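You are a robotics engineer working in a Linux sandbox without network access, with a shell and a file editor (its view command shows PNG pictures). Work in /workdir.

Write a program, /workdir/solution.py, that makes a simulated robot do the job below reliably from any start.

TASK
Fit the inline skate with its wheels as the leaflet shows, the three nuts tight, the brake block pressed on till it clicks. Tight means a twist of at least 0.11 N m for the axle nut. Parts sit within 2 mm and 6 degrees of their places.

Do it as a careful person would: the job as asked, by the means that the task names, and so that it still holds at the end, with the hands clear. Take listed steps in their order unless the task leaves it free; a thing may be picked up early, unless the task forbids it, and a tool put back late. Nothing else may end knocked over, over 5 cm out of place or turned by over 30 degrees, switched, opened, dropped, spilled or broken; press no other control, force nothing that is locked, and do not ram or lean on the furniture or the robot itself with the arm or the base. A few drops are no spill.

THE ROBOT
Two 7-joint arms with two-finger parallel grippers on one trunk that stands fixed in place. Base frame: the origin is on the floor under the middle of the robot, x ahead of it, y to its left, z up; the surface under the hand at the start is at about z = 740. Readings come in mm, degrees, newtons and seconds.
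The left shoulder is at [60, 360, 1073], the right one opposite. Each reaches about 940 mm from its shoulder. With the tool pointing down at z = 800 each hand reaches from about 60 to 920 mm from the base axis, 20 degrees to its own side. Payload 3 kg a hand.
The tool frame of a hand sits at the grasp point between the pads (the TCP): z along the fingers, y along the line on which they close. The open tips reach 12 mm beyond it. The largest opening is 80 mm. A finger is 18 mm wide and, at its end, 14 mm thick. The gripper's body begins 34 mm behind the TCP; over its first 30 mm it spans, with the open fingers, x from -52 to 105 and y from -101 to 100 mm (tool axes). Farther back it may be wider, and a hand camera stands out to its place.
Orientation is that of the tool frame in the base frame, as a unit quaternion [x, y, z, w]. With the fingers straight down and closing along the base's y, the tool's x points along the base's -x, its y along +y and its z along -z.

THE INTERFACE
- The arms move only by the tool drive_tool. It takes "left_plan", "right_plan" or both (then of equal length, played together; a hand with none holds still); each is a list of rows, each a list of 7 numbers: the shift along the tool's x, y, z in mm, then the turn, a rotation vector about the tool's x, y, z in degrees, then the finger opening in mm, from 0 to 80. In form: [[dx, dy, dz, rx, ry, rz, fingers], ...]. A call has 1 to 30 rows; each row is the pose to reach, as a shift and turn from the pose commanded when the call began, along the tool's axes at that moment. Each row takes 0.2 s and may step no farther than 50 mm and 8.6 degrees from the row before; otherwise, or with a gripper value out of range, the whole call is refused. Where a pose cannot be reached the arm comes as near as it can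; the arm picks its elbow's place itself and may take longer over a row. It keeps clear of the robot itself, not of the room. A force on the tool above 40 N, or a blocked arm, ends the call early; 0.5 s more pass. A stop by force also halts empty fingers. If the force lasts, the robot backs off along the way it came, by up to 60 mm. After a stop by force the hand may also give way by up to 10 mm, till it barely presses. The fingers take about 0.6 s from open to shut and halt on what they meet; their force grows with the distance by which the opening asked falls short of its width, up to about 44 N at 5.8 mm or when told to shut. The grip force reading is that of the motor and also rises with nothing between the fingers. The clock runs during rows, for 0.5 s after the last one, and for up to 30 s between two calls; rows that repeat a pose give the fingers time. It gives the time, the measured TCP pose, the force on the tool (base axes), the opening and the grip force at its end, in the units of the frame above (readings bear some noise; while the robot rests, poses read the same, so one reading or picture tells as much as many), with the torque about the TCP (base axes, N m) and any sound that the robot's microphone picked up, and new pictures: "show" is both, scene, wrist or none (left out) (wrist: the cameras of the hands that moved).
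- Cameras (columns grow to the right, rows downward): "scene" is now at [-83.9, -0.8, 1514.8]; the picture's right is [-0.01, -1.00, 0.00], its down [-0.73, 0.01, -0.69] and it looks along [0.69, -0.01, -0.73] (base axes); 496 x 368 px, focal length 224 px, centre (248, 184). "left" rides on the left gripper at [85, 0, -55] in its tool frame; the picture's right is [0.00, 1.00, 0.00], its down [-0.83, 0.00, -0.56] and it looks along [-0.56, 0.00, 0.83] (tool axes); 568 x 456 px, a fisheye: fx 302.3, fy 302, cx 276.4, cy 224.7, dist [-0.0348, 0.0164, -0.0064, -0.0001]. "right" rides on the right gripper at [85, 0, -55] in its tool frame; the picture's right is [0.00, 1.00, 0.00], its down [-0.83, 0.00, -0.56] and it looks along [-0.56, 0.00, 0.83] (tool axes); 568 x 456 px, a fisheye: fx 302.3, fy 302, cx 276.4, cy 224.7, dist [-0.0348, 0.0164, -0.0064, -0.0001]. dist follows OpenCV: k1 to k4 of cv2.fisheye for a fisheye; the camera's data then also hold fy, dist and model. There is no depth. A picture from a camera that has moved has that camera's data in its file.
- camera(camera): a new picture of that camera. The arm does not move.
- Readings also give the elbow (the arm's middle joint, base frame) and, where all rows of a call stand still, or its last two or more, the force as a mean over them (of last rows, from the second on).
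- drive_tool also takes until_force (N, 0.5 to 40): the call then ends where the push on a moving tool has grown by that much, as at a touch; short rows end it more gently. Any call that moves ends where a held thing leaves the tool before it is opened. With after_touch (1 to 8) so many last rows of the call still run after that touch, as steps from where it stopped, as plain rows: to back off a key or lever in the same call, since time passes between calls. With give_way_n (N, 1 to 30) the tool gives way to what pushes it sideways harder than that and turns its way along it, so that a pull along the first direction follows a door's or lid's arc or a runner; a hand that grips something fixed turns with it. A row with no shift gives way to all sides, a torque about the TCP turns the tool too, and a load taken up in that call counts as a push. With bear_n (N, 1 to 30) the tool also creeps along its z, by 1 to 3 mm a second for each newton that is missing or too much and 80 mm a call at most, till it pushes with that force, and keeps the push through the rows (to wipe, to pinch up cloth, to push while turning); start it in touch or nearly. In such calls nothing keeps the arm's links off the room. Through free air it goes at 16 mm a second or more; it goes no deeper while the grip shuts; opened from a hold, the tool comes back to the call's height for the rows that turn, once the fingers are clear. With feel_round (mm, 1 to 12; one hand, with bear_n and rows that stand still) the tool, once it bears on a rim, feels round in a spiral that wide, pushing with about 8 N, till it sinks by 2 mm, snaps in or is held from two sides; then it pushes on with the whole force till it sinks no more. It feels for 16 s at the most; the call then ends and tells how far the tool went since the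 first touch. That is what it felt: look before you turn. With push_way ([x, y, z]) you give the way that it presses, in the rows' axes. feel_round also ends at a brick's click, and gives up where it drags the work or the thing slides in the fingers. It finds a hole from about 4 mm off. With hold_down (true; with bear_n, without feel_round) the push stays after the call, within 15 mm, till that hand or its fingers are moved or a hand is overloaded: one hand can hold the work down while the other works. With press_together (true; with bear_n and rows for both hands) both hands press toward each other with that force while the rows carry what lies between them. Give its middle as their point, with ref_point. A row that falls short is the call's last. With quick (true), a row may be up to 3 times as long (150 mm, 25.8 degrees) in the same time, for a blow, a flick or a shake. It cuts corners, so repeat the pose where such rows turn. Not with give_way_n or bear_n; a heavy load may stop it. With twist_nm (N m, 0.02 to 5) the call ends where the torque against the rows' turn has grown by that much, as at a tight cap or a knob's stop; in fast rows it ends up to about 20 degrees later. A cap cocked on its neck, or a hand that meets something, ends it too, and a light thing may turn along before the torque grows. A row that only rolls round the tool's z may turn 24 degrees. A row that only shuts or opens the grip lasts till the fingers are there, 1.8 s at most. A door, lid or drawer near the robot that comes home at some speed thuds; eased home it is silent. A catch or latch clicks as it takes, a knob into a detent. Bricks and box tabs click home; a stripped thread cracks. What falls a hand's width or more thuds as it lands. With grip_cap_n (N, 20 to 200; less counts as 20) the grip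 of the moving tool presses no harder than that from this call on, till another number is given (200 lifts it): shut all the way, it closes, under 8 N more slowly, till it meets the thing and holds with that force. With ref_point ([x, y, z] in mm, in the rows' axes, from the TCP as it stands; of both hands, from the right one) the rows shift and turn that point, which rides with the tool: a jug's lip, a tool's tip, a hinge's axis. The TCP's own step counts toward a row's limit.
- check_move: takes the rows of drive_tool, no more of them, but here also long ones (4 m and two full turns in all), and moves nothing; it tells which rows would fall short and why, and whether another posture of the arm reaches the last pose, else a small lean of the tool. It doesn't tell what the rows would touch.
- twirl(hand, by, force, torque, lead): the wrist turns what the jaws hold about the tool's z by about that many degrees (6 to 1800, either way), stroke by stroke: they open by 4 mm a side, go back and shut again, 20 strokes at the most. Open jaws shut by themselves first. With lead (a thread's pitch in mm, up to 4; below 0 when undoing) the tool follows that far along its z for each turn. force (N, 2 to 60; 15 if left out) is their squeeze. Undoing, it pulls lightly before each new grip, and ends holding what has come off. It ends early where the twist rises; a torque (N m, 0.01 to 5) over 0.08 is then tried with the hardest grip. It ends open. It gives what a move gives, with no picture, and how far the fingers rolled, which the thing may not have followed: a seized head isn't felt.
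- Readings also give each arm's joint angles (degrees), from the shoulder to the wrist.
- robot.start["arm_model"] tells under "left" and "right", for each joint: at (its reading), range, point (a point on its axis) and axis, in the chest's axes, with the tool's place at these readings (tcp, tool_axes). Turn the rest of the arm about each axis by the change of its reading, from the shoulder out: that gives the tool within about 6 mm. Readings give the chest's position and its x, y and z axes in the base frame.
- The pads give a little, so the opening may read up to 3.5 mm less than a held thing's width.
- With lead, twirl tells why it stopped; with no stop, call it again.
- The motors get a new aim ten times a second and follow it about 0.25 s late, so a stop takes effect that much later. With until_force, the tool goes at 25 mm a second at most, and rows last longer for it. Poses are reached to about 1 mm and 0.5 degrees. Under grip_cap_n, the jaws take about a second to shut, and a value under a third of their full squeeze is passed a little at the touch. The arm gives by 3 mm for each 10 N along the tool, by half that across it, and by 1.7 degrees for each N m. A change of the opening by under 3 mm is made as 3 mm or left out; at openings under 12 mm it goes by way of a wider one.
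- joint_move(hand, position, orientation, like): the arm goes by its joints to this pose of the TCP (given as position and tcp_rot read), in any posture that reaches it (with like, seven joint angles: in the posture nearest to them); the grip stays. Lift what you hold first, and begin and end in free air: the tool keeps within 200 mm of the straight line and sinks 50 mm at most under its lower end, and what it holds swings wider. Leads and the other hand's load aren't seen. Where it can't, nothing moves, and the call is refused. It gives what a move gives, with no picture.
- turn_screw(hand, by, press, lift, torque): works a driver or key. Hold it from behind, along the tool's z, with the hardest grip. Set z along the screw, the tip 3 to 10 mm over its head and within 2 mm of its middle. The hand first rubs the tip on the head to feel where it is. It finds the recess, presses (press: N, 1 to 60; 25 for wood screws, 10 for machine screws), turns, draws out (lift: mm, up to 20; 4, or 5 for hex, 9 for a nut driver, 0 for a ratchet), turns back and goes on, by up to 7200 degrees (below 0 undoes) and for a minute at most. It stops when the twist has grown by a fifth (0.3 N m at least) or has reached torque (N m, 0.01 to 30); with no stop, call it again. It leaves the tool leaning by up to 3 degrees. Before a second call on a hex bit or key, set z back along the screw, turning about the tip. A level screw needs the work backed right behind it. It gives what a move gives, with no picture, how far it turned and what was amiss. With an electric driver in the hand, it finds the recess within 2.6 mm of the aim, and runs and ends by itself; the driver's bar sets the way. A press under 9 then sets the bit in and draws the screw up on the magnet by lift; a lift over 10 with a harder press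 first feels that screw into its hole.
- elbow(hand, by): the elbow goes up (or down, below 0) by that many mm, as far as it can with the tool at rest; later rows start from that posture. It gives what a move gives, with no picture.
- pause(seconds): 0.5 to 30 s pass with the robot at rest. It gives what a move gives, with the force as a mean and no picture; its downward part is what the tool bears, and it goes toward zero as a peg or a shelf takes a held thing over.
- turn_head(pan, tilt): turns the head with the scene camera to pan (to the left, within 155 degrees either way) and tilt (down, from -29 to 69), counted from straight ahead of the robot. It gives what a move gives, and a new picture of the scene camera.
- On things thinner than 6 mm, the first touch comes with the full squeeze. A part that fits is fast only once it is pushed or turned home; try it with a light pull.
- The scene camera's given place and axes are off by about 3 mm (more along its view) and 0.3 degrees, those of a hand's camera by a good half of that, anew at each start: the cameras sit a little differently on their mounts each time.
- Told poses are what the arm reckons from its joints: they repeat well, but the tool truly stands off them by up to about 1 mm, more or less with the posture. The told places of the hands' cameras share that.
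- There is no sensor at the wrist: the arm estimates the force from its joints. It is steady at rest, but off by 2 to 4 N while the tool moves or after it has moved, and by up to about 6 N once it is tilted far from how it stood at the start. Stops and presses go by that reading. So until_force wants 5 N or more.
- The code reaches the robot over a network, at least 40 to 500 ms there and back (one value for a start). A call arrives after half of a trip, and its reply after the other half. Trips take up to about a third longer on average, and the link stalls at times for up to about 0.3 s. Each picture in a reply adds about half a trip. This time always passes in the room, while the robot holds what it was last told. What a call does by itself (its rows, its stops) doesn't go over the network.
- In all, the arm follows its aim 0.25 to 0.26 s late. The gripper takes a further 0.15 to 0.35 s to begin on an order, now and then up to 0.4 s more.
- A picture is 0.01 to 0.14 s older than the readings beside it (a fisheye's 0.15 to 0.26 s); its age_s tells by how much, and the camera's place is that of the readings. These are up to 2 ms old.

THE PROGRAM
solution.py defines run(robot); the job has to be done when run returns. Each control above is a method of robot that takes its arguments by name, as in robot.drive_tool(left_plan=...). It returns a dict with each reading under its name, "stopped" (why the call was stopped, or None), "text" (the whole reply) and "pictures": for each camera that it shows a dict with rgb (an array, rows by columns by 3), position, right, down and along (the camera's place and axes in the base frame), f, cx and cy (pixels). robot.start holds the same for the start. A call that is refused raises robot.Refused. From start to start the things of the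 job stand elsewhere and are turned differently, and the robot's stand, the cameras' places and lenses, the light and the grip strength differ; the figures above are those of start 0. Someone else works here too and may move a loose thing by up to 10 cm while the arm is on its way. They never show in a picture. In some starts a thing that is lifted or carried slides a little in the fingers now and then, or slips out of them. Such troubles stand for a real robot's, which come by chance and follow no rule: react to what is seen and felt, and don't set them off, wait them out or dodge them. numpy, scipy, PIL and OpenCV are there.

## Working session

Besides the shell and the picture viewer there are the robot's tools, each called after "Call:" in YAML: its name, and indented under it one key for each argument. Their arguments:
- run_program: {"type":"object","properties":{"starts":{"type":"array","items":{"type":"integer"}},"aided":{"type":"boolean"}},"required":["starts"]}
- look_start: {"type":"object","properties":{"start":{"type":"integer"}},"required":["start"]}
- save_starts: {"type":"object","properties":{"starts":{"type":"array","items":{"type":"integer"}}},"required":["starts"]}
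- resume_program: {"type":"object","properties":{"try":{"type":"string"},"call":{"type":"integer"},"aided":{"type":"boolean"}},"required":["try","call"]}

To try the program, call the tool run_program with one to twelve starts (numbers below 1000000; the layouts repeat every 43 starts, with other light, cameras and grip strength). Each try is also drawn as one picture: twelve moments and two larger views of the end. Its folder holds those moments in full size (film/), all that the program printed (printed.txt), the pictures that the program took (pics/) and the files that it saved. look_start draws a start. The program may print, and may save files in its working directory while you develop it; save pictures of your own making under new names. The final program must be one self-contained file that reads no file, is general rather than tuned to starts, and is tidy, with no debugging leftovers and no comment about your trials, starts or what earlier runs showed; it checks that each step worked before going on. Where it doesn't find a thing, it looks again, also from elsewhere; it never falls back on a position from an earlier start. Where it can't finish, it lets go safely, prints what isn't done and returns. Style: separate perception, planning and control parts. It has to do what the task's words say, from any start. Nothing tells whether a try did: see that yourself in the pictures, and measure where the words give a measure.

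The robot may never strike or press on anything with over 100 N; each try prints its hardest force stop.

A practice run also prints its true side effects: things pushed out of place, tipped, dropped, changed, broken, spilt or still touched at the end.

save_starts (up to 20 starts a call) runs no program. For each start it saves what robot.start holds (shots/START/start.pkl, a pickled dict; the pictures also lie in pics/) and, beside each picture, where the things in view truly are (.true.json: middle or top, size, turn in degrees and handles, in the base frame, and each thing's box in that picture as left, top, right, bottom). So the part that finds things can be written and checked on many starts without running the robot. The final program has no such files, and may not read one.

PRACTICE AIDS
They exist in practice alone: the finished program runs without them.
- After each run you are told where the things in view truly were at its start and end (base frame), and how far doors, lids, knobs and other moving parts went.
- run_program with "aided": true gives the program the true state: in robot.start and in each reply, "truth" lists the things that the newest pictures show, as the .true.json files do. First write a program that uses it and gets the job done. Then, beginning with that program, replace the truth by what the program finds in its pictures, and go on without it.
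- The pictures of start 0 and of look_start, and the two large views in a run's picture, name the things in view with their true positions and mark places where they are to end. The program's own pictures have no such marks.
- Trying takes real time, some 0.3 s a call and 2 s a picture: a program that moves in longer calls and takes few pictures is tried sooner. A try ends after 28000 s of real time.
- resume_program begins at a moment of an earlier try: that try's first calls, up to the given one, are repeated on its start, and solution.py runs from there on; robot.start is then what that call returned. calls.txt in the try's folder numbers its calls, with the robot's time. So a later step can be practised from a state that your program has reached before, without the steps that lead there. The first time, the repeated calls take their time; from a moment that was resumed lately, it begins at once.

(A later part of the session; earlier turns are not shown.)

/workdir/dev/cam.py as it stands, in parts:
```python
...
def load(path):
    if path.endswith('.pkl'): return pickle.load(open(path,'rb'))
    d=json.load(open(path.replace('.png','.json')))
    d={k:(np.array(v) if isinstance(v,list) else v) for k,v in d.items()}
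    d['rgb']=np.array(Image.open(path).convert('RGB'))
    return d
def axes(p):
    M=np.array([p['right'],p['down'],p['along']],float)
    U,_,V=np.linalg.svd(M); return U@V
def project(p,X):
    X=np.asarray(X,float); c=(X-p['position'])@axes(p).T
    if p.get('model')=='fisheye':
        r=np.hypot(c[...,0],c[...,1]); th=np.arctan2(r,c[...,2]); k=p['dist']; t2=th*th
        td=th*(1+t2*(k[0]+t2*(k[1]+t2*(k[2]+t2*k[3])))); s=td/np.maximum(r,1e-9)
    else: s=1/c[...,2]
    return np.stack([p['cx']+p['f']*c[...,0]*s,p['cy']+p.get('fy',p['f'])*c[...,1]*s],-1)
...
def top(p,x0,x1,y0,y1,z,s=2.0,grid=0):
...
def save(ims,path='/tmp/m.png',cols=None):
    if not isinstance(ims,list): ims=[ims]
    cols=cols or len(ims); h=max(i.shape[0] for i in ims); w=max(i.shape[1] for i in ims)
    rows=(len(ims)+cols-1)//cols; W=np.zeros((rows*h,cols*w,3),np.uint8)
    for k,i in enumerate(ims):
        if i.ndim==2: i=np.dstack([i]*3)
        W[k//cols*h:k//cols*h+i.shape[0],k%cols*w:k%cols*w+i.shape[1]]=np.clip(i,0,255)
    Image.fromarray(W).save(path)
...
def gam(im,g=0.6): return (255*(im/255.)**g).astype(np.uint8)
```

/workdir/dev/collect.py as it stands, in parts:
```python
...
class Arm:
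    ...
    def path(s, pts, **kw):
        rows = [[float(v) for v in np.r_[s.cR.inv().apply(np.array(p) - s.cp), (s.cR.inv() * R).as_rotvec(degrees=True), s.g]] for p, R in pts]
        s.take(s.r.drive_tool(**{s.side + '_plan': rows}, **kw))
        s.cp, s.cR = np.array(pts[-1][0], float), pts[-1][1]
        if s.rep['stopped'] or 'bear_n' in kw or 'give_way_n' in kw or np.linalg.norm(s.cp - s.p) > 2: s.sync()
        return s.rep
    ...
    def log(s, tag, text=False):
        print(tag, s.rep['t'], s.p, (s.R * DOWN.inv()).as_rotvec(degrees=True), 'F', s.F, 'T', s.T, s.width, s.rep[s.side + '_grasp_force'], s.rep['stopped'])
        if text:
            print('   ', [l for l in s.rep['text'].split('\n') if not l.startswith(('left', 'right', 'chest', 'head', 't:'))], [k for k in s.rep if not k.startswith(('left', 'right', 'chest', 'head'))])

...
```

View /tmp/m.png

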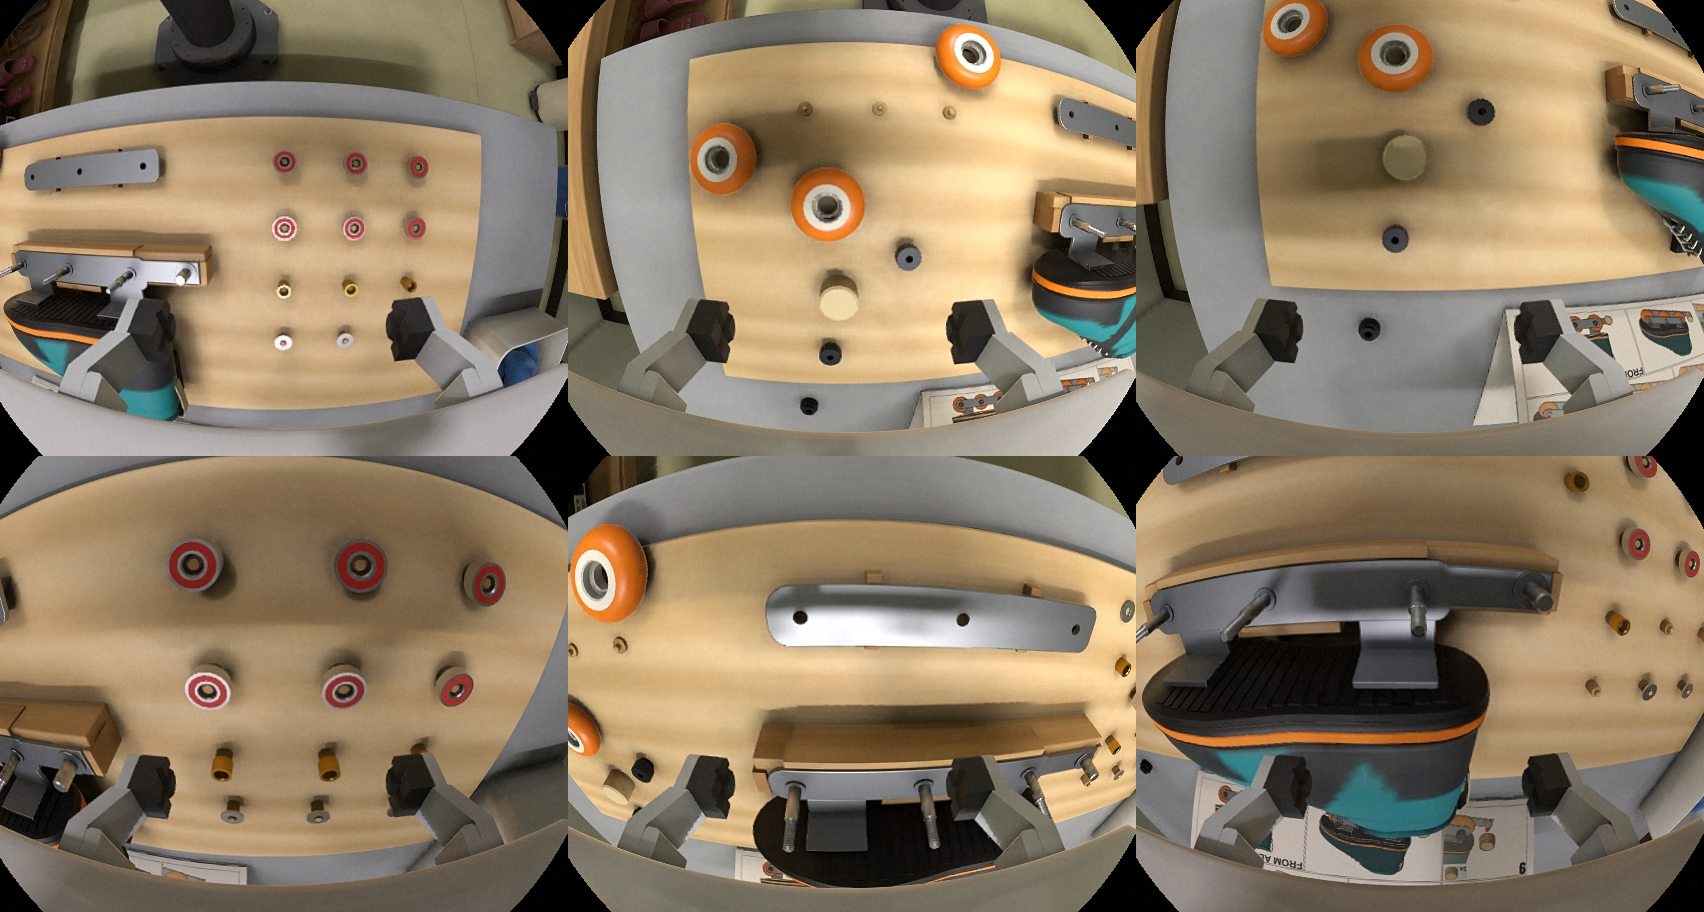

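```bash
cd /workdir/dev; cat > /tmp/v.py <<'E'
import sys,glob,os; sys.path.insert(0,'/workdir/dev')
from cam import *
for s in sorted(int(x) for x in os.listdir('/workdir/shots')):
    t=json.load(open(glob.glob(f'/workdir/shots/{s}/pics/*scene*.true.json')[0]))
    t=t if isinstance(t,list) else t.get('things',t)
    pl=[x for x in t if x['name']=='frame plate']
    print(s,pl[0]['centre'][:2] if pl else None,end='; ')
print()
ims=[]
for d in sorted(glob.glob('/workdir/runs/02[01]_*')):
    if os.path.exists(d+'/rs2.pkl'): ims.append(load(d+'/rs2.pkl')['rgb'][:420]); print(d[-8:],end=' ')
save([cv2.resize(i,None,fx=.8,fy=.8,interpolation=cv2.INTER_AREA) for i in ims],cols=4)
st=pickle.load(open('/workdir/shots/1/start.pkl','rb')); print(st.keys()); print({k:v for k,v in st['pictures']['left'].items() if k!='rgb'}); 
for s in ('left','right'): print(s,[ (j['range']) for j in st['arm_model'][s]['joints']] if 'joints' in st['arm_model'][s] else st['arm_model'][s].keys())
E
python3 /tmp/v.py
```

```text
0 [495.0, 10.0]; 1 [495.0, 10.0]; 2 [545.0, -140.0]; 3 [595.0, -40.0]; 4 [495.0, -40.0]; 5 [595.0, 10.0]; 6 [545.0, 10.0]; 7 [645.0, -40.0]; 8 [495.0, -90.0]; 9 [495.0, 10.0]; 10 [595.0, -90.0]; 11 [495.0, -90.0]; 12 [495.0, -40.0]; 13 [595.0, 10.0]; 14 [495.0, -140.0]; 15 [545.0, -40.0]; 16 [495.0, -40.0]; 17 [495.0, -40.0]; 18 [545.0, 10.0]; 19 [495.0, -90.0]; 43 [495.0, 10.0]; 44 [495.0, 10.0]; 45 [545.0, -140.0]; 46 [595.0, -40.0]; 47 [495.0, -40.0]; 48 [595.0, 10.0]; 49 [545.0, 10.0]; 50 [645.0, -40.0]; 51 [495.0, -90.0]; 52 [495.0, 10.0]; 53 [595.0, -90.0]; 54 [495.0, -90.0]; 55 [495.0, -40.0]; 56 [595.0, 10.0]; 57 [495.0, -140.0]; 58 [545.0, -40.0]; 59 [495.0, -40.0]; 60 [495.0, -40.0]; 61 [545.0, 10.0]; 62 [495.0, -90.0]; 
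0_start1 _start15 0_start4 0_start7 _start10 1_start2 1_start3 1_start5 1_start6 1_start8 1_start9 dict_keys(['stopped', 'text', 't', 'left_position', 'left_tcp_rot', 'left_ft_force', 'left_torque', 'left_grip_width', 'left_grasp_force', 'left_joint angles', 'left_elbow', 'right_position', 'right_tcp_rot', 'right_ft_force', 'right_torque', 'right_grip_width', 'right_grasp_force', 'right_joint angles', 'right_elbow', 'chest position', 'chest axes', 'head pan, tilt', 'pictures', 'arm_model'])
{'position': array([ 512.1,  255.4, 1085.5]), 'right': array([0.0016, 1.    , 0.0021]), 'down': array([ 0.8272, -0.0025,  0.5618]), 'along': array([ 0.5618,  0.0009, -0.8272]), 'f': 302.3, 'cx': 276.4, 'cy': 224.7, 'fy': 302.0, 'dist': array([-0.0348,  0.0164, -0.0064, -0.0001]), 'model': 'fisheye', 'age_s': 0.22}
left dict_keys(['at', 'range', 'point', 'axis', 'slides', 'tcp', 'tool_axes'])
right dict_keys(['at', 'range', 'point', 'axis', 'slides', 'tcp', 'tool_axes'])
```

View /tmp/m.png

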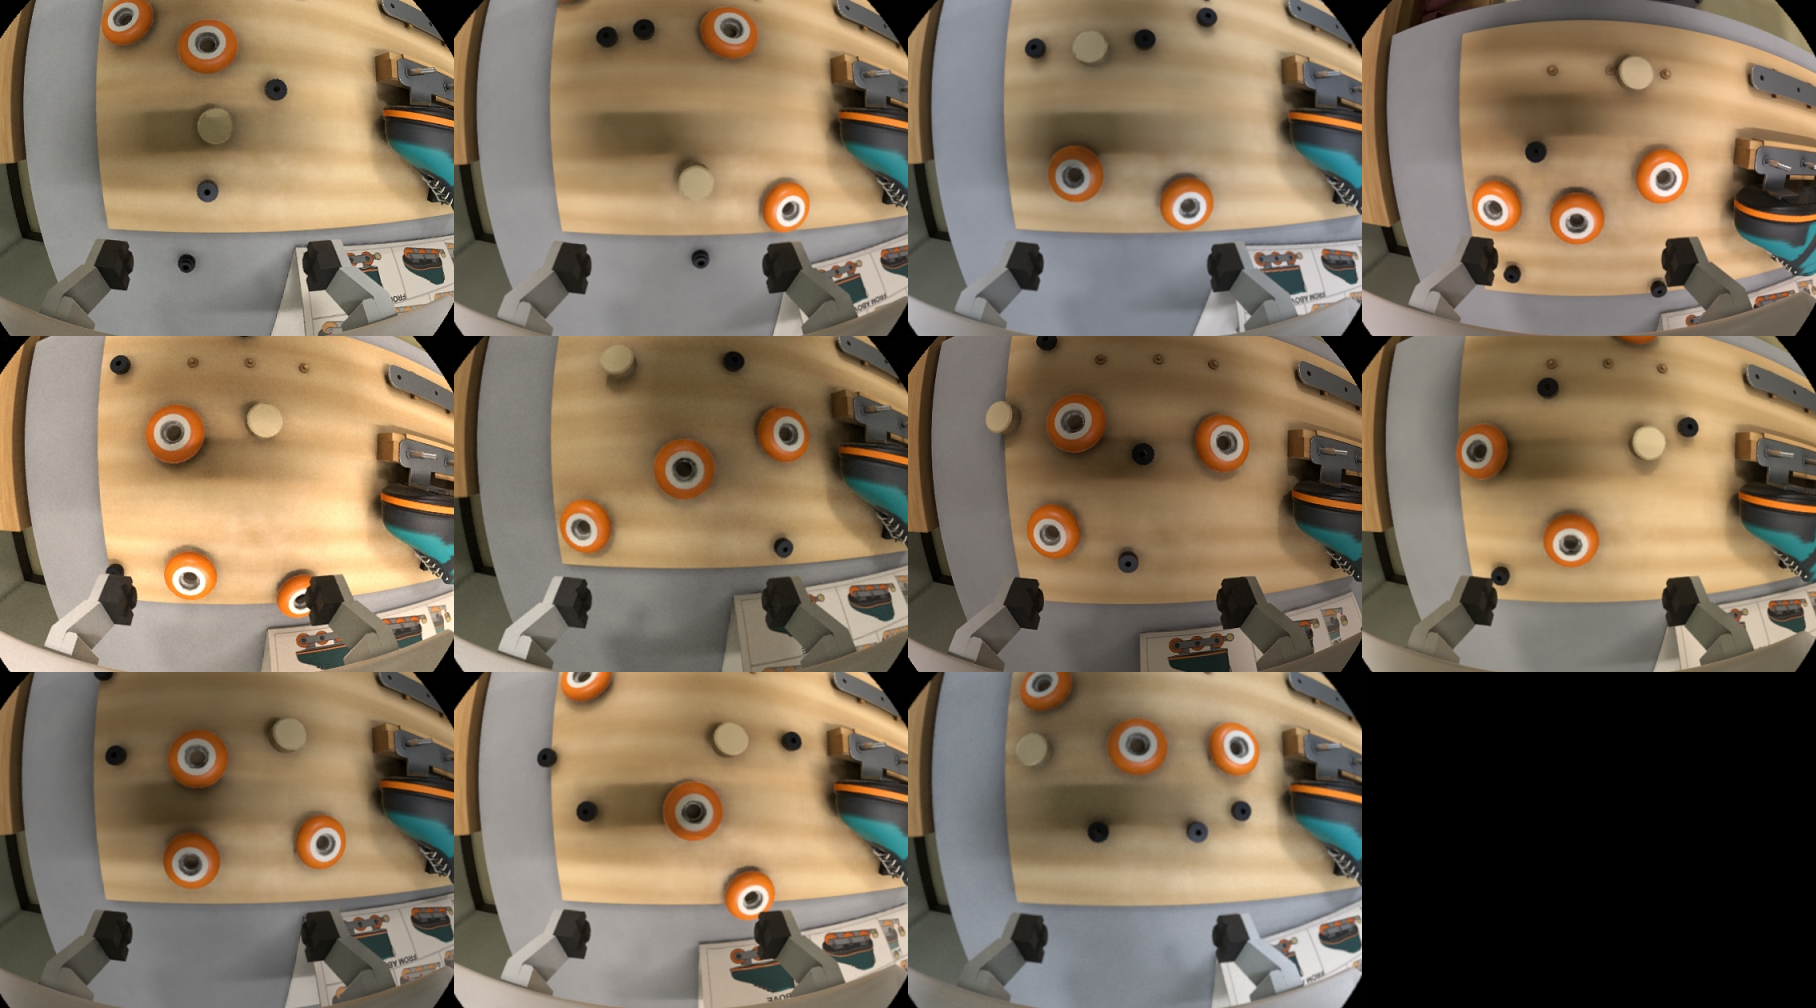

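```bash
cd /workdir/dev; cat > /tmp/v.py <<'E'
import sys,glob,os; sys.path.insert(0,'/workdir/dev')
from cam import *
np.set_printoptions(suppress=True,precision=2,linewidth=200)
PP={1:(495,10),2:(545,-140),3:(595,-40),4:(495,-40),5:(595,10),6:(545,10),7:(645,-40),8:(495,-90),9:(495,10),10:(595,-90),15:(545,-40)}
def f(rgb):
    L=np.log(np.asarray(rgb,np.float32)+6); return np.stack([L[...,0]-L[...,1],L[...,1]-L[...,2],L[...,1]],-1)
S={}; ims=[]
for d in sorted(glob.glob('/workdir/runs/02[01]_*')):
    s=int(d.split('start')[1])
    if s not in PP: continue
    P=PP[s]
    for n in ('ls0','rs1','rs2'):
        p=load(f'{d}/{n}.pkl'); y0=150 if n=='ls0' else -430
        w=top(p,P[0]-30,P[0]+200,P[1]+y0,P[1]+y0+260,752,1).reshape(-1,3); w=w[w.sum(1)>60]; w=np.median(f(w),0)
        F=f(cv2.GaussianBlur(p['rgb'].astype(np.float32),(0,0),0.7))-w
        if n=='rs2':
            ims.append(np.hstack([cv2.resize(np.clip(128+F[:400,:,0]*900,0,255).astype(np.uint8),None,fx=.55,fy=.55,interpolation=cv2.INTER_AREA),cv2.resize(np.clip(128+F[:400,:,1]*500,0,255).astype(np.uint8),None,fx=.55,fy=.55,interpolation=cv2.INTER_AREA)]))
            S.setdefault('wood',[]).append(w)
        for t in p['truth']:
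            k={'skate wheel':(23,10),'axle nut':(7,8),'brake block':(8,12.5),'wheel bearing':(7.7,3.5),'bearing spacer':(5.3,2),'axle washer':(6,1)}.get(t['name'])
            if not k: continue
            a=np.linspace(0,6.28,24); X=np.array(t['centre'])+np.stack([k[0]*np.cos(a),k[0]*np.sin(a),k[1]+0*a],1)
            uv=project(p,X).round().astype(int)
            if uv.min()<10 or uv[:,0].max()>540 or uv[:,1].max()>290: continue
            S.setdefault(t['name'],[]).append(np.median(F[uv[:,1],uv[:,0]],0))
for k,v in S.items(): print(k,len(v),*np.percentile(v,[0,10,50,90,100],axis=0).T)
save(ims,cols=3)
E
python3 /tmp/v.py
```

```text
wheel bearing 60 [0.02 0.06 0.24 0.49 0.71] [-0.27 -0.25 -0.2  -0.12 -0.09] [-1.06 -0.77 -0.45 -0.15  0.07]
skate wheel 39 [0.27 0.38 0.45 0.48 0.48] [0.18 0.44 0.76 0.83 0.93] [-0.68 -0.46 -0.27  0.06  0.23]
axle nut 13 [-0.18 -0.18 -0.17 -0.13 -0.12] [-0.4  -0.38 -0.32 -0.28 -0.26] [-1.77 -1.71 -1.22 -0.65 -0.48]
wood 11 [0.14 0.15 0.2  0.22 0.24] [0.26 0.27 0.34 0.37 0.38] [4.5  4.61 4.81 5.   5.06]
brake block 4 [-0.08 -0.08 -0.06 -0.06 -0.06] [-0.1  -0.08 -0.04 -0.01  0.01] [-0.23 -0.17  0.    0.22  0.31]
bearing spacer 12 [-0.02 -0.01  0.01  0.14  0.25] [0.02 0.05 0.2  0.67 0.81] [-0.72 -0.45 -0.1  -0.03  0.02]
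axle washer 6 [-0.1  -0.1  -0.07 -0.05 -0.05] [-0.2  -0.19 -0.14 -0.13 -0.12] [-0.18 -0.04  0.13  0.33  0.4 ]
```

View /tmp/m.png

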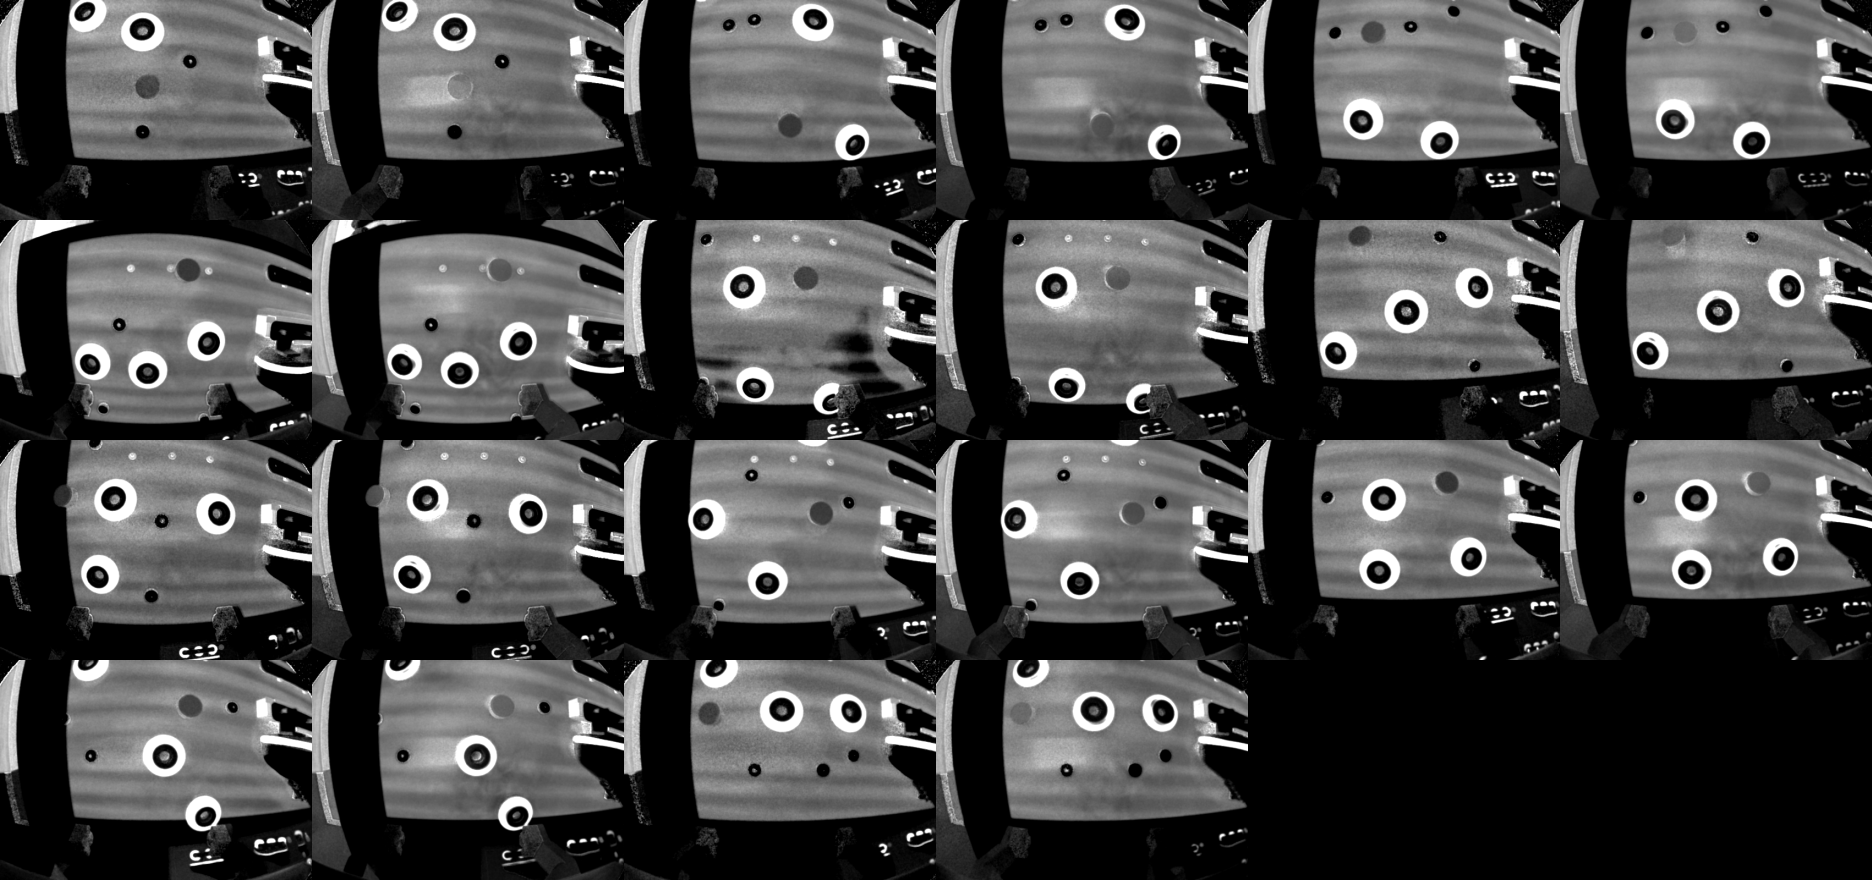

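```bash
mkdir -p /workdir/src; cd /workdir/src; cat > a_head.py <<'E'
"""Fits an inline skate with its bearings, spacers, wheels, plate, washers, nuts and brake block.

Lengths are in mm, angles in degrees and forces in N. The file has five parts: the model of the
kit and of the robot, perception, planning, control, and the job that ties them together.
"""
from dataclasses import dataclass, field, replace

import cv2
import numpy as np
from scipy import ndimage
from scipy.optimize import least_squares
from scipy.spatial.transform import Rotation

UP = np.array([0.0, 0.0, 1.0])


def vec(x=0.0, y=0.0, z=0.0):
    return np.array([x, y, z], float)


def at_height(point, z):
    return vec(point[0], point[1], z)


def apart(a, b):
    """The distance between two points as seen from above."""
    return float(np.hypot(a[0] - b[0], a[1] - b[1]))


def turn(axis, angle):
    return Rotation.from_euler(axis, angle, degrees=True)


def facing_down(yaw=0.0, pitch=0.0):
    """A tool orientation: fingers down, turned by yaw, their tips swung ahead by pitch."""
    return turn('z', yaw) * turn('y', 180.0 - pitch)


@dataclass(frozen=True)
class Pose:
    position: np.ndarray
    rotation: Rotation = field(default_factory=Rotation.identity)

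    def to_world(self, points):
        return np.asarray(points, float) @ self.rotation.as_matrix().T + self.position

    def to_local(self, points):
        return (np.asarray(points, float) - self.position) @ self.rotation.as_matrix()

    def shifted(self, shift):
        return Pose(self.position + shift, self.rotation)

    def compose(self, inner):
        return Pose(self.to_world(inner.position), self.rotation * inner.rotation)

    def relative(self, other):
        return Pose(self.to_local(other.position), self.rotation.inv() * other.rotation)

    @property
    def axis(self):
        return self.rotation.apply(UP)

    @property
    def tilt(self):
        return float(np.degrees(np.arccos(np.clip(self.axis[2], -1.0, 1.0))))

    @property
    def yaw(self):
        ahead = self.rotation.apply(vec(1.0))
        return float(np.degrees(np.arctan2(ahead[1], ahead[0])))
E
cat > c_view.py <<'E'


# ---------------------------------------------------------------------------------------------
# Perception
# ---------------------------------------------------------------------------------------------

class View:
    """One picture of a hand's camera, with the pose and the opening that the hand had."""

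    def __init__(self, picture, tool, opening, mount):
        self.picture, self.tool, self.opening = picture, tool, opening
        self.camera = tool.compose(mount)
        self.focal = np.array([picture['f'], picture['fy']])
        self.centre = np.array([picture['cx'], picture['cy']])
        self.rgb = picture['rgb'].astype(np.float32)

    def remounted(self, mount):
        """The same picture, for a camera that sits on the hand as given."""
        view = copy(self)
        view.camera = self.tool.compose(mount)
        return view

    def project(self, points):
        local = self.camera.to_local(points)
        across = np.maximum(np.hypot(local[..., 0], local[..., 1]), 1e-9)
        angle = np.arctan2(across, local[..., 2])
        k1, k2, k3, k4 = self.picture['dist']
        square = angle * angle
        radius = angle * (1 + square * (k1 + square * (k2 + square * (k3 + square * k4))))
        return self.centre + self.focal * local[..., :2] * (radius / across)[..., None]

    @staticmethod
    def sample(image, pixels):
        """The values of an image at pixel places of any array shape."""
        flat = pixels.reshape(-1, 2).astype(np.float32)
        count = len(flat)
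        padded = np.pad(flat, ((0, -count % 1024 + 1024), (0, 0))).reshape(-1, 1024, 2)
        values = cv2.remap(image, padded, None, cv2.INTER_LINEAR)
        return values.reshape(padded.shape[0] * 1024, -1)[:count].reshape(
            pixels.shape[:-1] + image.shape[2:])

    def sees(self, points):
        """Which points fall in the picture, clear of the hand itself."""
        return self.sample(self.open_sight, self.project(points)) > 0.99

    @cached_property
    def open_sight(self):
        rows, columns = self.rgb.shape[:2]
        mask = np.zeros((rows, columns), np.uint8)
        cv2.circle(mask, tuple(int(v) for v in self.centre), LENS_RADIUS, 1, -1)
        mask[PALM_ROW:] = mask[:3] = mask[:, :3] = mask[:, -3:] = 0
        for side in (-1, 1):
            corners = [self.project(self.tool.to_world(
                [(x, side * (self.opening / 2 + y), z) for x in (-half, half) for y in span]))
                for z, half, span in FINGER_SECTIONS]
            for lower, upper in zip(corners, corners[1:]):
                hull = cv2.convexHull(np.vstack([lower, upper]).round().astype(np.int32))
                cv2.fillConvexPoly(mask, hull, 0)
        return cv2.erode(mask, np.ones((3, 3), np.uint8)).astype(np.float32)

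    @cached_property
    def slopes(self):
        """The gradients of brightness and of two colour differences, by their local strength."""
        red, green, blue = cv2.split(cv2.GaussianBlur(self.rgb, (0, 0), 0.7))
        channels = cv2.merge([(red + 2 * green + blue) / 4, 1.5 * (red - green), green - blue])
        along_u = cv2.Sobel(channels, cv2.CV_32F, 1, 0) / 8
        along_v = cv2.Sobel(channels, cv2.CV_32F, 0, 1) / 8
        energy = cv2.GaussianBlur((along_u ** 2 + along_v ** 2).sum(axis=2), (0, 0), 3.0)
        scale = 1 / np.sqrt(energy + EDGE_FLOOR ** 2)[..., None]
        return along_u * scale, along_v * scale

    def edge_strength(self, pixels, normals):
        """How strongly runs of pixels (last but one axis) lie on an edge with these normals."""
        along_u, along_v = (self.sample(slope, pixels) for slope in self.slopes)
        across = along_u * normals[..., :1] + along_v * normals[..., 1:]
        return np.linalg.norm(across.mean(axis=-2), axis=-1)


def hidden_by_drums(points, eye, drums):
    """Which points are hidden from the eye by the drums of a shape, all in the shape's frame."""
    way = eye - points
    rise = np.where(np.abs(way[..., 2]) < 1e-6, 1e-6, way[..., 2])
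    nearest = -(points[..., :2] * way[..., :2]).sum(-1) / ((way[..., :2] ** 2).sum(-1) + 1e-9)
    hidden = np.zeros(points.shape[:-1], bool)
    for radius, bottom, top in drums:
        ends = np.sort([(z - points[..., 2]) / rise for z in (bottom + 0.1, top - 0.1)], axis=0)
        first, last = np.maximum(ends[0], 0.0), np.minimum(ends[1], 1.0)
        closest = points + way * np.clip(nearest, first, np.maximum(first, last))[..., None]
        hidden |= (first < last) & (np.hypot(closest[..., 0], closest[..., 1]) < radius - 0.1)
    return hidden


def outline(shape, eye, run):
    """The edges of a shape that show from the eye, cut into runs of four points."""
    bearing = np.arctan2(eye[1], eye[0])
    curves = []
    for radius, z, *offset in shape.rings:
        count = 4 * int(np.clip(2 * np.pi * radius / run, 8, 40))
        angle = bearing + (np.arange(count) + 0.5) * 2 * np.pi / count
        ring = np.column_stack([radius * np.cos(angle), radius * np.sin(angle), np.full(count, z)])
        curves.append(ring + vec(*offset))
    lines = list(shape.lines)
    for radius, bottom, top in shape.drums:
        if top - bottom > 3 and shape.flanks and np.hypot(*eye[:2]) > 2 * radius:
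            for side in (-1, 1):
                angle = bearing + side * np.arccos(radius / np.hypot(*eye[:2]))
                foot = radius * vec(np.cos(angle), np.sin(angle))
                lines.append((foot + UP * (bottom + 0.5), foot + UP * (top - 0.5)))
    for start, end in np.array(lines, float):
        way = (end - start) / np.linalg.norm(end - start)
        seen = np.linalg.norm(np.cross(end - start, eye - start)) / np.linalg.norm(eye - start)
        count = 4 * int(np.clip(round(seen / run), 1, 24))
        curves.append(np.linspace(start + 0.2 * way, end - 0.2 * way, count))
    runs = np.vstack(curves).reshape(-1, 4, 3)
    return runs[~hidden_by_drums(runs, eye, shape.drums).any(axis=1)]


class Trace:
    """The outline that a shape would have in one view."""

    def __init__(self, view, shape, pose):
        eye = pose.to_local(view.camera.position)
        runs = outline(shape, eye, RUN_PIXELS * np.linalg.norm(eye) / view.focal[0])
        self.view = view
        self.runs = runs[view.sees(pose.to_world(runs)).all(axis=1)]
        tangents = np.gradient(view.project(pose.to_world(self.runs)), axis=1)
        normals = np.stack([-tangents[..., 1], tangents[..., 0]], axis=-1)
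        self.normals = normals / (np.linalg.norm(normals, axis=-1, keepdims=True) + 1e-9)

    def pixels(self, pose):
        return self.view.project(pose.to_world(self.runs))

    def scores(self, pose, shifts):
        """The summed edge strength for each shift of the pose."""
        pixels = self.view.project(pose.to_world(self.runs) + shifts[:, None, None])
        return self.view.edge_strength(pixels, self.normals).sum(axis=1)

    def offsets(self, pose):
        """For each run: how many pixels beside it the nearest edge lies, and how clear that is."""
        steps = np.arange(-2.5, 2.6, 0.5)
        pixels = self.pixels(pose) + steps[:, None, None, None] * self.normals
        profile = self.view.edge_strength(pixels, self.normals)
        before, middle, after = profile[:-2], profile[1:-1], profile[2:]
        peaks = np.where((middle > before) & (middle >= after), middle, 0.0)
        best = np.argmax(peaks * np.exp(-steps[1:-1, None] ** 2 / 6), axis=0), np.arange(len(self.runs))
        bend = np.minimum(before[best] - 2 * middle[best] + after[best], -1e-6)
        between = np.clip((before[best] - after[best]) / (2 * bend), -0.5, 0.5)
        return steps[1:-1][best[0]] + 0.5 * between, np.clip((peaks[best] - 0.25) / 0.5, 0.0, 1.0)


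@dataclass(frozen=True)
class Fit:
    """A pose found in pictures. The support is the share of the outline that lies on edges."""
    pose: Pose
    support: float


def nudged(pose, change):
    """A pose shifted along, and then turned about, the base's axes."""
    return Pose(pose.position + change[:3], Rotation.from_rotvec(change[3:], degrees=True) * pose.rotation)


def best_shift(views, shape, pose, reach, rise=0.0):
    """The pose within reach sideways and within rise in height whose outline meets most edges."""
    traces = [Trace(view, shape, pose) for view in views]
    step = max(0.5, 1.6 * min(np.linalg.norm(view.camera.position - pose.position) / view.focal[0]
                              for view in views))
    level, upright = (np.arange(-round(span / step), round(span / step) + 1) * step for span in (reach, rise))
    shifts = np.stack(np.meshgrid(level, level, upright), axis=-1).reshape(-1, 3)
    shifts = shifts[np.hypot(shifts[:, 0], shifts[:, 1]) <= reach + step / 2]
    scores = sum(trace.scores(pose, shifts) for trace in traces)
    return pose.shifted(shifts[np.argmax(scores)])


def refine(views, shape, pose, freedom):
    """Draws a shape's outline onto the nearest edges in all views.

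    freedom tells how far the pose may well be off: three shifts and three turns.
    """
    freedom = np.maximum(np.array(freedom, float), 1e-6)
    change, support = np.zeros(6), 0.0
    for width in (1.2, 0.8, 0.6, 0.6):
        current = nudged(pose, change)
        traces = [trace for trace in (Trace(view, shape, current) for view in views) if len(trace.runs)]
        if not traces:
            return Fit(pose, 0.0)
        offsets, clarity = (np.concatenate(values) for values in zip(*(t.offsets(current) for t in traces)))
        slopes = np.column_stack([np.concatenate([
            ((t.pixels(nudged(pose, change + 0.1 * unit)) - t.pixels(current)) * t.normals).sum(-1).mean(-1)
            for t in traces]) / 0.1 for unit in np.eye(6)])
        step = np.zeros(6)
        for _ in range(4):
            misses = offsets - slopes @ step
            weights = clarity / (1 + (misses / width) ** 2) ** 2
            normal = slopes.T @ (slopes * weights[:, None]) + np.diag(freedom ** -2)
            step = np.linalg.solve(normal, slopes.T @ (weights * offsets) - change / freedom ** 2)
        change += step
        support = float(np.sum(clarity * np.exp(-(misses / 0.9) ** 2)) / max(len(misses), 12))
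    return Fit(nudged(pose, change), support)


def locate(views, shape, guess, reach, rise=0.0, tilt=0.0):
    """Finds a shape near a guess of its pose."""
    start = best_shift(views, shape, guess, reach, rise)
    return refine(views, shape, start, (3.0, 3.0, min(rise, 3.0), tilt, tilt, 0.0))
E
cat > /workdir/dev/lib.py <<'E'
import sys,glob,os,pickle,time; sys.path.insert(0,'/workdir/dev')
import cam
from copy import copy
from functools import cached_property
for f in ('a_head','b_model','c_view'):
    exec(open(f'/workdir/src/{f}.py').read())
np.set_printoptions(suppress=True,precision=2,linewidth=200)
PP={0:(495,10),1:(495,10),2:(545,-140),3:(595,-40),4:(495,-40),5:(595,10),6:(545,10),7:(645,-40),8:(495,-90),9:(495,10),10:(595,-90),15:(545,-40)}
def V(path,mount=None,width=None):
    p=pickle.load(open(path+'.pkl','rb'))
    v=View(p,Pose(np.array(p['tcp']),Rotation.from_quat(p['quat'])),width or p.get('width',80),mount or CAMERA_MOUNT); return v
def draw(view,shape,pose,half=50,s=5,gam=0.7,mask=True):
    c=view.project(pose.position+UP*np.mean([r[1] for r in shape.rings])); o=c-half
    M=np.array([[s,0,-o[0]*s],[0,s,-o[1]*s]],float)
    im=cv2.warpAffine(cam.gam(view.picture['rgb'],gam),M,(2*half*s,2*half*s),flags=cv2.INTER_CUBIC)
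    if mask:
        m=cv2.warpAffine(view.open_sight,M,(2*half*s,2*half*s)); e=cv2.morphologyEx((m>.5).astype(np.uint8),cv2.MORPH_GRADIENT,np.ones((2,2),np.uint8)); im[e>0]=(255,0,255)
    t=Trace(view,shape,pose)
    if len(t.runs):
      off,cl=t.offsets(pose)
      for r,a,b in zip(t.pixels(pose),off,cl):
        for q in r[1:3]: cv2.circle(im,tuple(((q-o)*s).round().astype(int).tolist()),1,(0,255,0) if abs(a)<.8 and b>.3 else (0,80,255),-1)
    return im
E
cat > b_model.py <<'E'


@dataclass(frozen=True)
class Shape:
    drums: tuple = ()
    rings: tuple = ()
    lines: tuple = ()
    flanks: bool = True

CAMERA_MOUNT = Pose(vec(85.0, 0.0, -55.0), turn('y', -34.19) * turn('z', 90.0))
LENS_RADIUS, PALM_ROW = 300, 385
FINGER_SECTIONS = ((12.0, 9.0, (0.0, 8.0)), (5.0, 9.0, (0.0, 14.0)), (-7.0, 9.0, (0.0, 18.0)), (-34.0, 12.0, (14.0, 36.0)))
EDGE_FLOOR = 2.0
RUN_PIXELS = 7.0
BEARING=Shape(((11,-3.5,3.5),),((6.0,3.5),(9.45,3.5),(11,-3.5),(4,3.5)))
SPACER=Shape(((6.5,-5,5),),((6.5,5),(6.5,-5),(4.1,5)))
WASHER=Shape(((9,-1,1),),((9,1),(9,-1),(3.4,1)))
WHEEL=Shape((),((17.5,11.5),(11,11.5)))
NUT=Shape(((11,-4,8),(7,-8,-4)),((11,8),(11,-4),(3,8),(7,-8)))
BLOCK=Shape(((17,-12.5,11),),((17,11),(17,-12.5)))
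HOLE=Shape((),((3.4,0),))
AXLE=Shape(((3,-20.5,-0.8),(4,-43.5,-22)),((2.2,0),(4,-22),(4,-43.5),(6,-43.5)))
E
cat > /tmp/v.py <<'E'
exec(open('/workdir/dev/lib.py').read())
print(CAMERA_MOUNT.rotation.as_matrix().T)
d='/workdir/runs/020_start1/'; ims=[]
for n,sh,nm in (('bearing',BEARING,'wheel bearing'),('spacer',SPACER,'bearing spacer'),('washer',WASHER,'axle washer'),('wheel0',WHEEL,'skate wheel'),('nut4',NUT,'axle nut'),('block6',BLOCK,'brake block')):
  for k in ('above','pre','lift'):
    v=V(d+n+'_'+k); ref=V(d+n+'_pre').tool.position
    t=min((t for t in v.picture['truth'] if t['name']==nm),key=lambda t:apart(t['centre'],ref))
    t0=time.time(); f=locate([v],sh,Pose(np.array(t['centre'])),6); print(n,k,f.pose.position-t['centre'],round(f.support,2),round(time.time()-t0,2))
    big=n[:2] in ('wh','bl')
    ims.append(draw(v,sh,f.pose,75 if big else 50,2 if big else 3))
cam.save(ims,cols=6)
E
python3 /tmp/v.py
```

```text
[[ 0.    1.    0.  ]
 [-0.83  0.   -0.56]
 [-0.56  0.    0.83]]
bearing above [-1.65  2.37  0.  ] 0.81 0.03
bearing pre [-1.85  1.88  0.  ] 0.73 0.03
bearing lift [-2.37  1.79  0.  ] 0.66 0.03
spacer above [-1.95  2.05 -0.  ] 0.83 0.03
spacer pre [-2.18  1.68 -0.  ] 0.72 0.03
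spacer lift [-2.88  2.34 -0.  ] 0.62 0.02
washer above [-1.93  2.17 -0.  ] 0.89 0.02
washer pre [-2.09  1.72 -0.  ] 0.82 0.02
washer lift [-2.26  2.72 -0.  ] 0.76 0.02
wheel0 above [-2.24 -1.33  0.  ] 0.63 0.03
wheel0 pre [-2.07 -1.32  0.  ] 0.51 0.02
wheel0 lift [-2.09 -1.54 -0.  ] 0.39 0.03
nut4 above [-2.31 -1.1  -0.  ] 0.4 0.02
nut4 pre [-0.7  -1.48 -0.  ] 0.48 0.02
nut4 lift [-1.58 -1.67  0.  ] 0.52 0.03
block6 above [-1.67 -1.29 -0.  ] 0.99 0.02
block6 pre [-1.16 -1.06  0.  ] 0.79 0.03
block6 lift [-0.52 -1.43 -0.  ] 0.42 0.03
```

View /tmp/m.png

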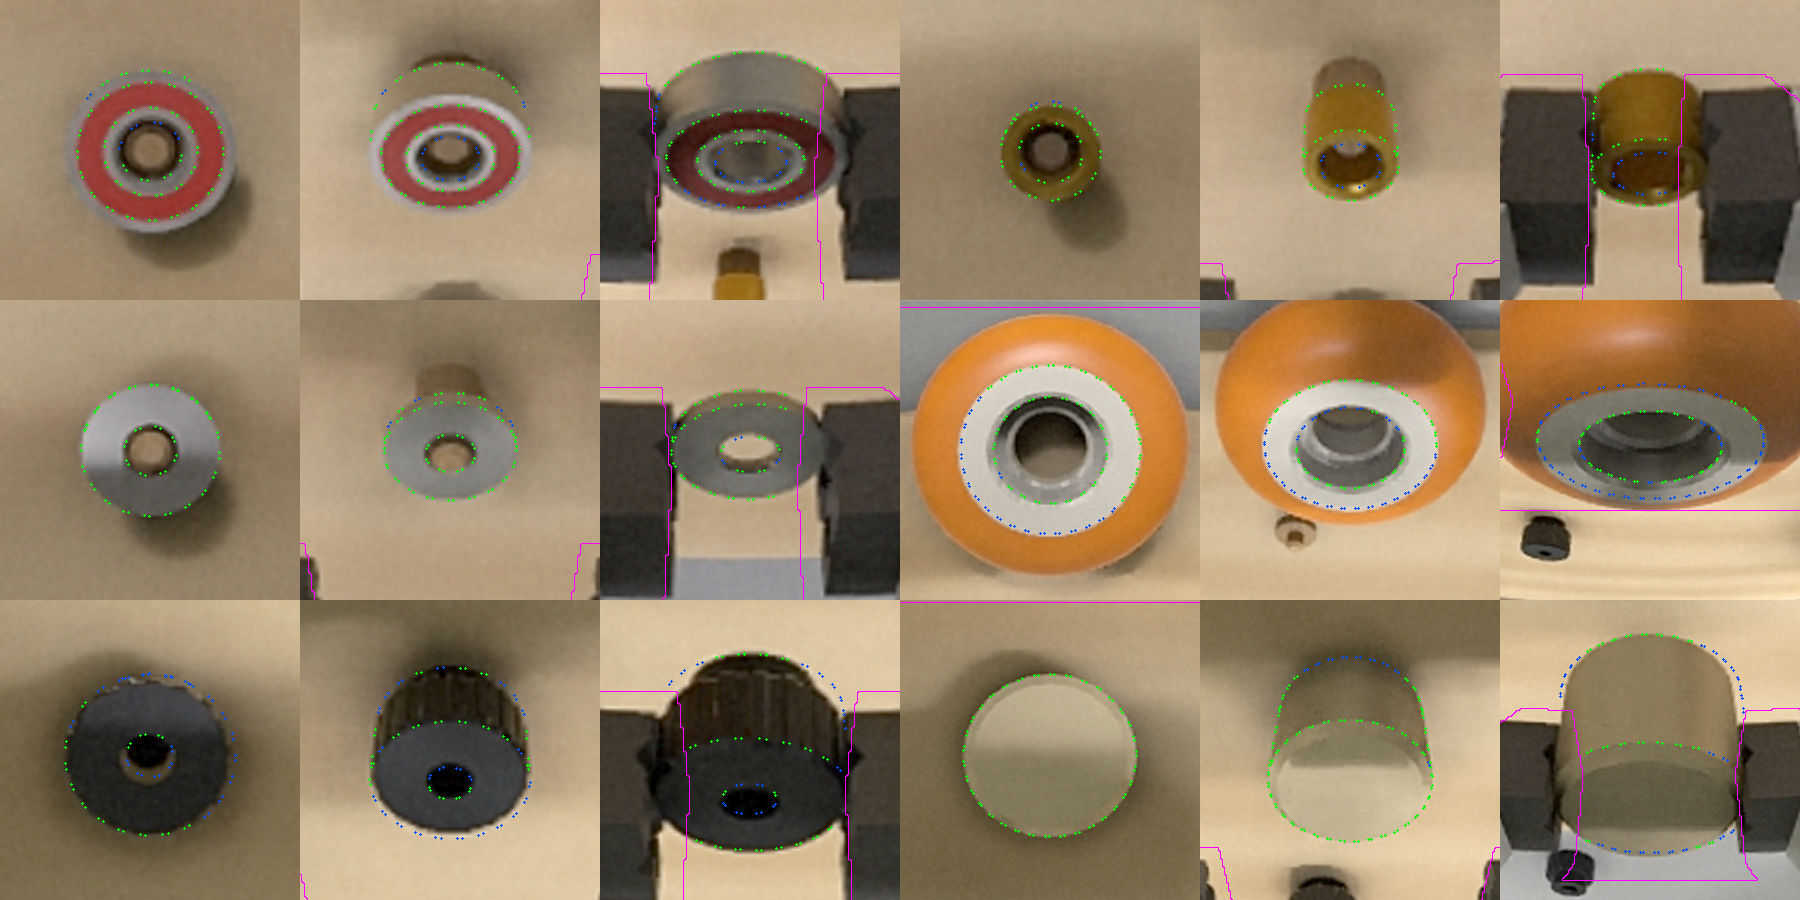

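```bash
cd /workdir/src; cat > d_cal.py <<'E'


def calibrate(views, shape, places):
    """Finds how the camera sits on the hand, from level marks seen with the hand turned various ways.

    The heights of the marks must be right. Returns the mount and the marks' places, or None.
    """
    places = np.array(places, float)
    mount = CAMERA_MOUNT
    for reach in (9.0, 2.5):
        sightings = []
        for view in (view.remounted(mount) for view in views):
            for index, place in enumerate(places):
                distance = np.linalg.norm(place - view.camera.position)
                fit = locate([view], shape, Pose(place), reach) if distance < 230 else None
                if fit and fit.support > 0.5:
                    sightings.append((view, index, view.project(fit.pose.position)))
        if len(sightings) < 6 or len({id(view) for view, _, _ in sightings}) < len(views):
            return None

        def misses(values):
            moved = places + np.pad(values[6:].reshape(-1, 2), ((0, 0), (0, 1)))
            trial = nudged(CAMERA_MOUNT, values[:6])
            errors = [view.remounted(trial).project(moved[index]) - pixel for view, index, pixel in sightings]
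            return np.concatenate([np.ravel(errors) / 0.4, values[:3] / 3, values[3:6] / 0.2, values[6:] / 6])

        result = least_squares(misses, np.zeros(6 + 2 * len(places)), loss='soft_l1')
        mount = nudged(CAMERA_MOUNT, result.x[:6])
        places[:, :2] += result.x[6:].reshape(-1, 2)
    if np.median(np.abs(result.fun[:2 * len(sightings)])) > 2.0:
        return None
    return mount, places
E
sed -i "s/'c_view')/'c_view','d_cal')/" /workdir/dev/lib.py
cat > /tmp/v.py <<'E'
exec(open('/workdir/dev/lib.py').read())
M={}
for s in (1,4,7,15):
    d=f'/workdir/runs/020_start{s}/'; P=vec(*PP[s])
    for side,shape,pl in (('l',BEARING,[P+vec(x,y,763.5) for x in (0,60) for y in (215,280,345)]),('r',HOLE,[P+vec(0,y,766) for y in (-80,0,80)])):
        t0=time.time(); vs=[V(d+f'{side}c{k}') for k in range(3)]
        r=calibrate(vs,shape,pl)
        if r is None: print(s,side,None); continue
        m,p=r; M[s,side]=m
        print(s,side,m.position-CAMERA_MOUNT.position,(m.rotation*CAMERA_MOUNT.rotation.inv()).as_rotvec(degrees=True),(p-pl)[:,:2].ravel(),round(time.time()-t0,1))
        print('    ',[[round(locate([v.remounted(m)],shape,Pose(q),2).support,2) for q in p] for v in vs])
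pickle.dump({k:(m.position,m.rotation.as_quat()) for k,m in M.items()},open('/workdir/dev/mounts.pkl','wb'))
E
python3 /tmp/v.py; grep touch /workdir/runs/020_*/printed.txt | cut -c1-90
```

```text
1 l [-0.87 -2.05 -0.87] [-0.1  -0.08  0.01] [-0.94 -0.03 -0.64  0.31 -0.53  0.61 -0.62 -0.31 -0.35  0.03 -0.13  0.32] 0.7
     [[0.73, 0.67, 0.76, 0.72, 0.74, 0.69], [0.74, 0.71, 0.0, 0.72, 0.68, 0.77], [0.7, 0.76, 0.68, 0.66, 0.78, 0.68]]
1 r [-1.11  1.8  -0.64] [-0.08  0.02 -0.01] [-0.3   0.15 -0.37  0.81 -0.84  1.17] 0.2
     [[0.63, 0.57, 0.63], [0.59, 0.65, 0.65], [0.63, 0.59, 0.0]]
4 l [2.62 0.15 0.56] [ 0.09 -0.19 -0.01] [-0.59 -0.17 -0.68  0.08 -0.74  0.55 -0.35 -0.11 -0.37  0.23 -0.48  0.67] 0.7
     [[0.73, 0.66, 0.73, 0.72, 0.73, 0.68], [0.8, 0.76, 0.0, 0.74, 0.74, 0.73], [0.7, 0.75, 0.64, 0.68, 0.79, 0.66]]
4 r [1.49 1.93 0.45] [-0.07 -0.04 -0.  ] [ 0.06  0.03  0.41 -0.9   0.61 -1.84] 0.2
     [[0.66, 0.66, 0.66], [0.64, 0.65, 0.51], [0.65, 0.66, 0.33]]
7 l [ 3.61 -1.11 -2.13] [-0.11 -0.21 -0.01] [-0.39 -0.3  -0.34  0.12 -0.63  0.71  0.04 -0.21  0.21  0.21  0.17  0.84] 0.7
     [[0.7, 0.65, 0.72, 0.73, 0.71, 0.6], [0.73, 0.71, 0.0, 0.69, 0.62, 0.7], [0.65, 0.7, 0.59, 0.63, 0.74, 0.61]]
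7 r [-0.18  1.8  -0.25] [-0.02  0.01 -0.01] [-0.31  0.6  -0.2  -0.82 -0.01 -1.97] 0.2
     [[0.65, 0.67, 0.67], [0.65, 0.66, 0.6], [0.66, 0.66, 0.33]]
15 l [-0.59 -0.07 -0.34] [-0.1  -0.11 -0.01] [-0.58  0.48 -0.35  0.82 -0.34  1.21 -0.3   0.31 -0.01  0.7   0.2   1.03] 0.7
     [[0.72, 0.67, 0.73, 0.71, 0.7, 0.63], [0.76, 0.72, 0.0, 0.7, 0.62, 0.74], [0.67, 0.72, 0.63, 0.61, 0.76, 0.6]]
15 r [-0.89 -0.72 -0.33] [ 0.01 -0.01  0.  ] [ 0.89 -0.9   1.33  0.87  1.74  2.46] 0.2
     [[0.65, 0.65, 0.66], [0.61, 0.66, 0.66], [0.63, 0.62, 0.0]]
/workdir/runs/020_start1/printed.txt:ltouch 20.1 [480.1 159.8 763.9] [ 0.11 -0.23 -0.11] F
/workdir/runs/020_start1/printed.txt:washerf touch 57.5 [480.6 158.1 763.7] [ 0.11  0.23 -
/workdir/runs/020_start1/printed.txt:spacerf touch 103.3 [525.  174.7 763.9] [0.   0.   0.
/workdir/runs/020_start15/printed.txt:ltouch 20.3 [530.6 109.1 763.6] [ 0.   -0.23  0.34] 
/workdir/runs/020_start15/printed.txt:washerf touch 58.0 [530.7 110.2 763.6] [ 0.    0.   
/workdir/runs/020_start15/printed.txt:spacerf touch 104.7 [576.1 124.8 763.4] [ 0.11  0.  
/workdir/runs/020_start4/printed.txt:ltouch 16.6 [480.1 109.6 763.8] [ 0.    0.11 -0.11] F
/workdir/runs/020_start4/printed.txt:washerf touch 46.2 [479.5 109.1 764. ] [0.   0.   0.3
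/workdir/runs/020_start4/printed.txt:spacerf touch 83.2 [524.8 125.  763.9] [-0.11 -0.11  
/workdir/runs/020_start7/printed.txt:ltouch 19.0 [630.3 109.6 764.1] [ 0.   -0.11  0.11] F
/workdir/runs/020_start7/printed.txt:washerf touch 54.5 [627.2 111.3 764.3] [0.   0.23 0. 
/workdir/runs/020_start7/printed.txt:spacerf touch 97.3 [676.3 124.9 764. ] [0.   0.   0.3
```

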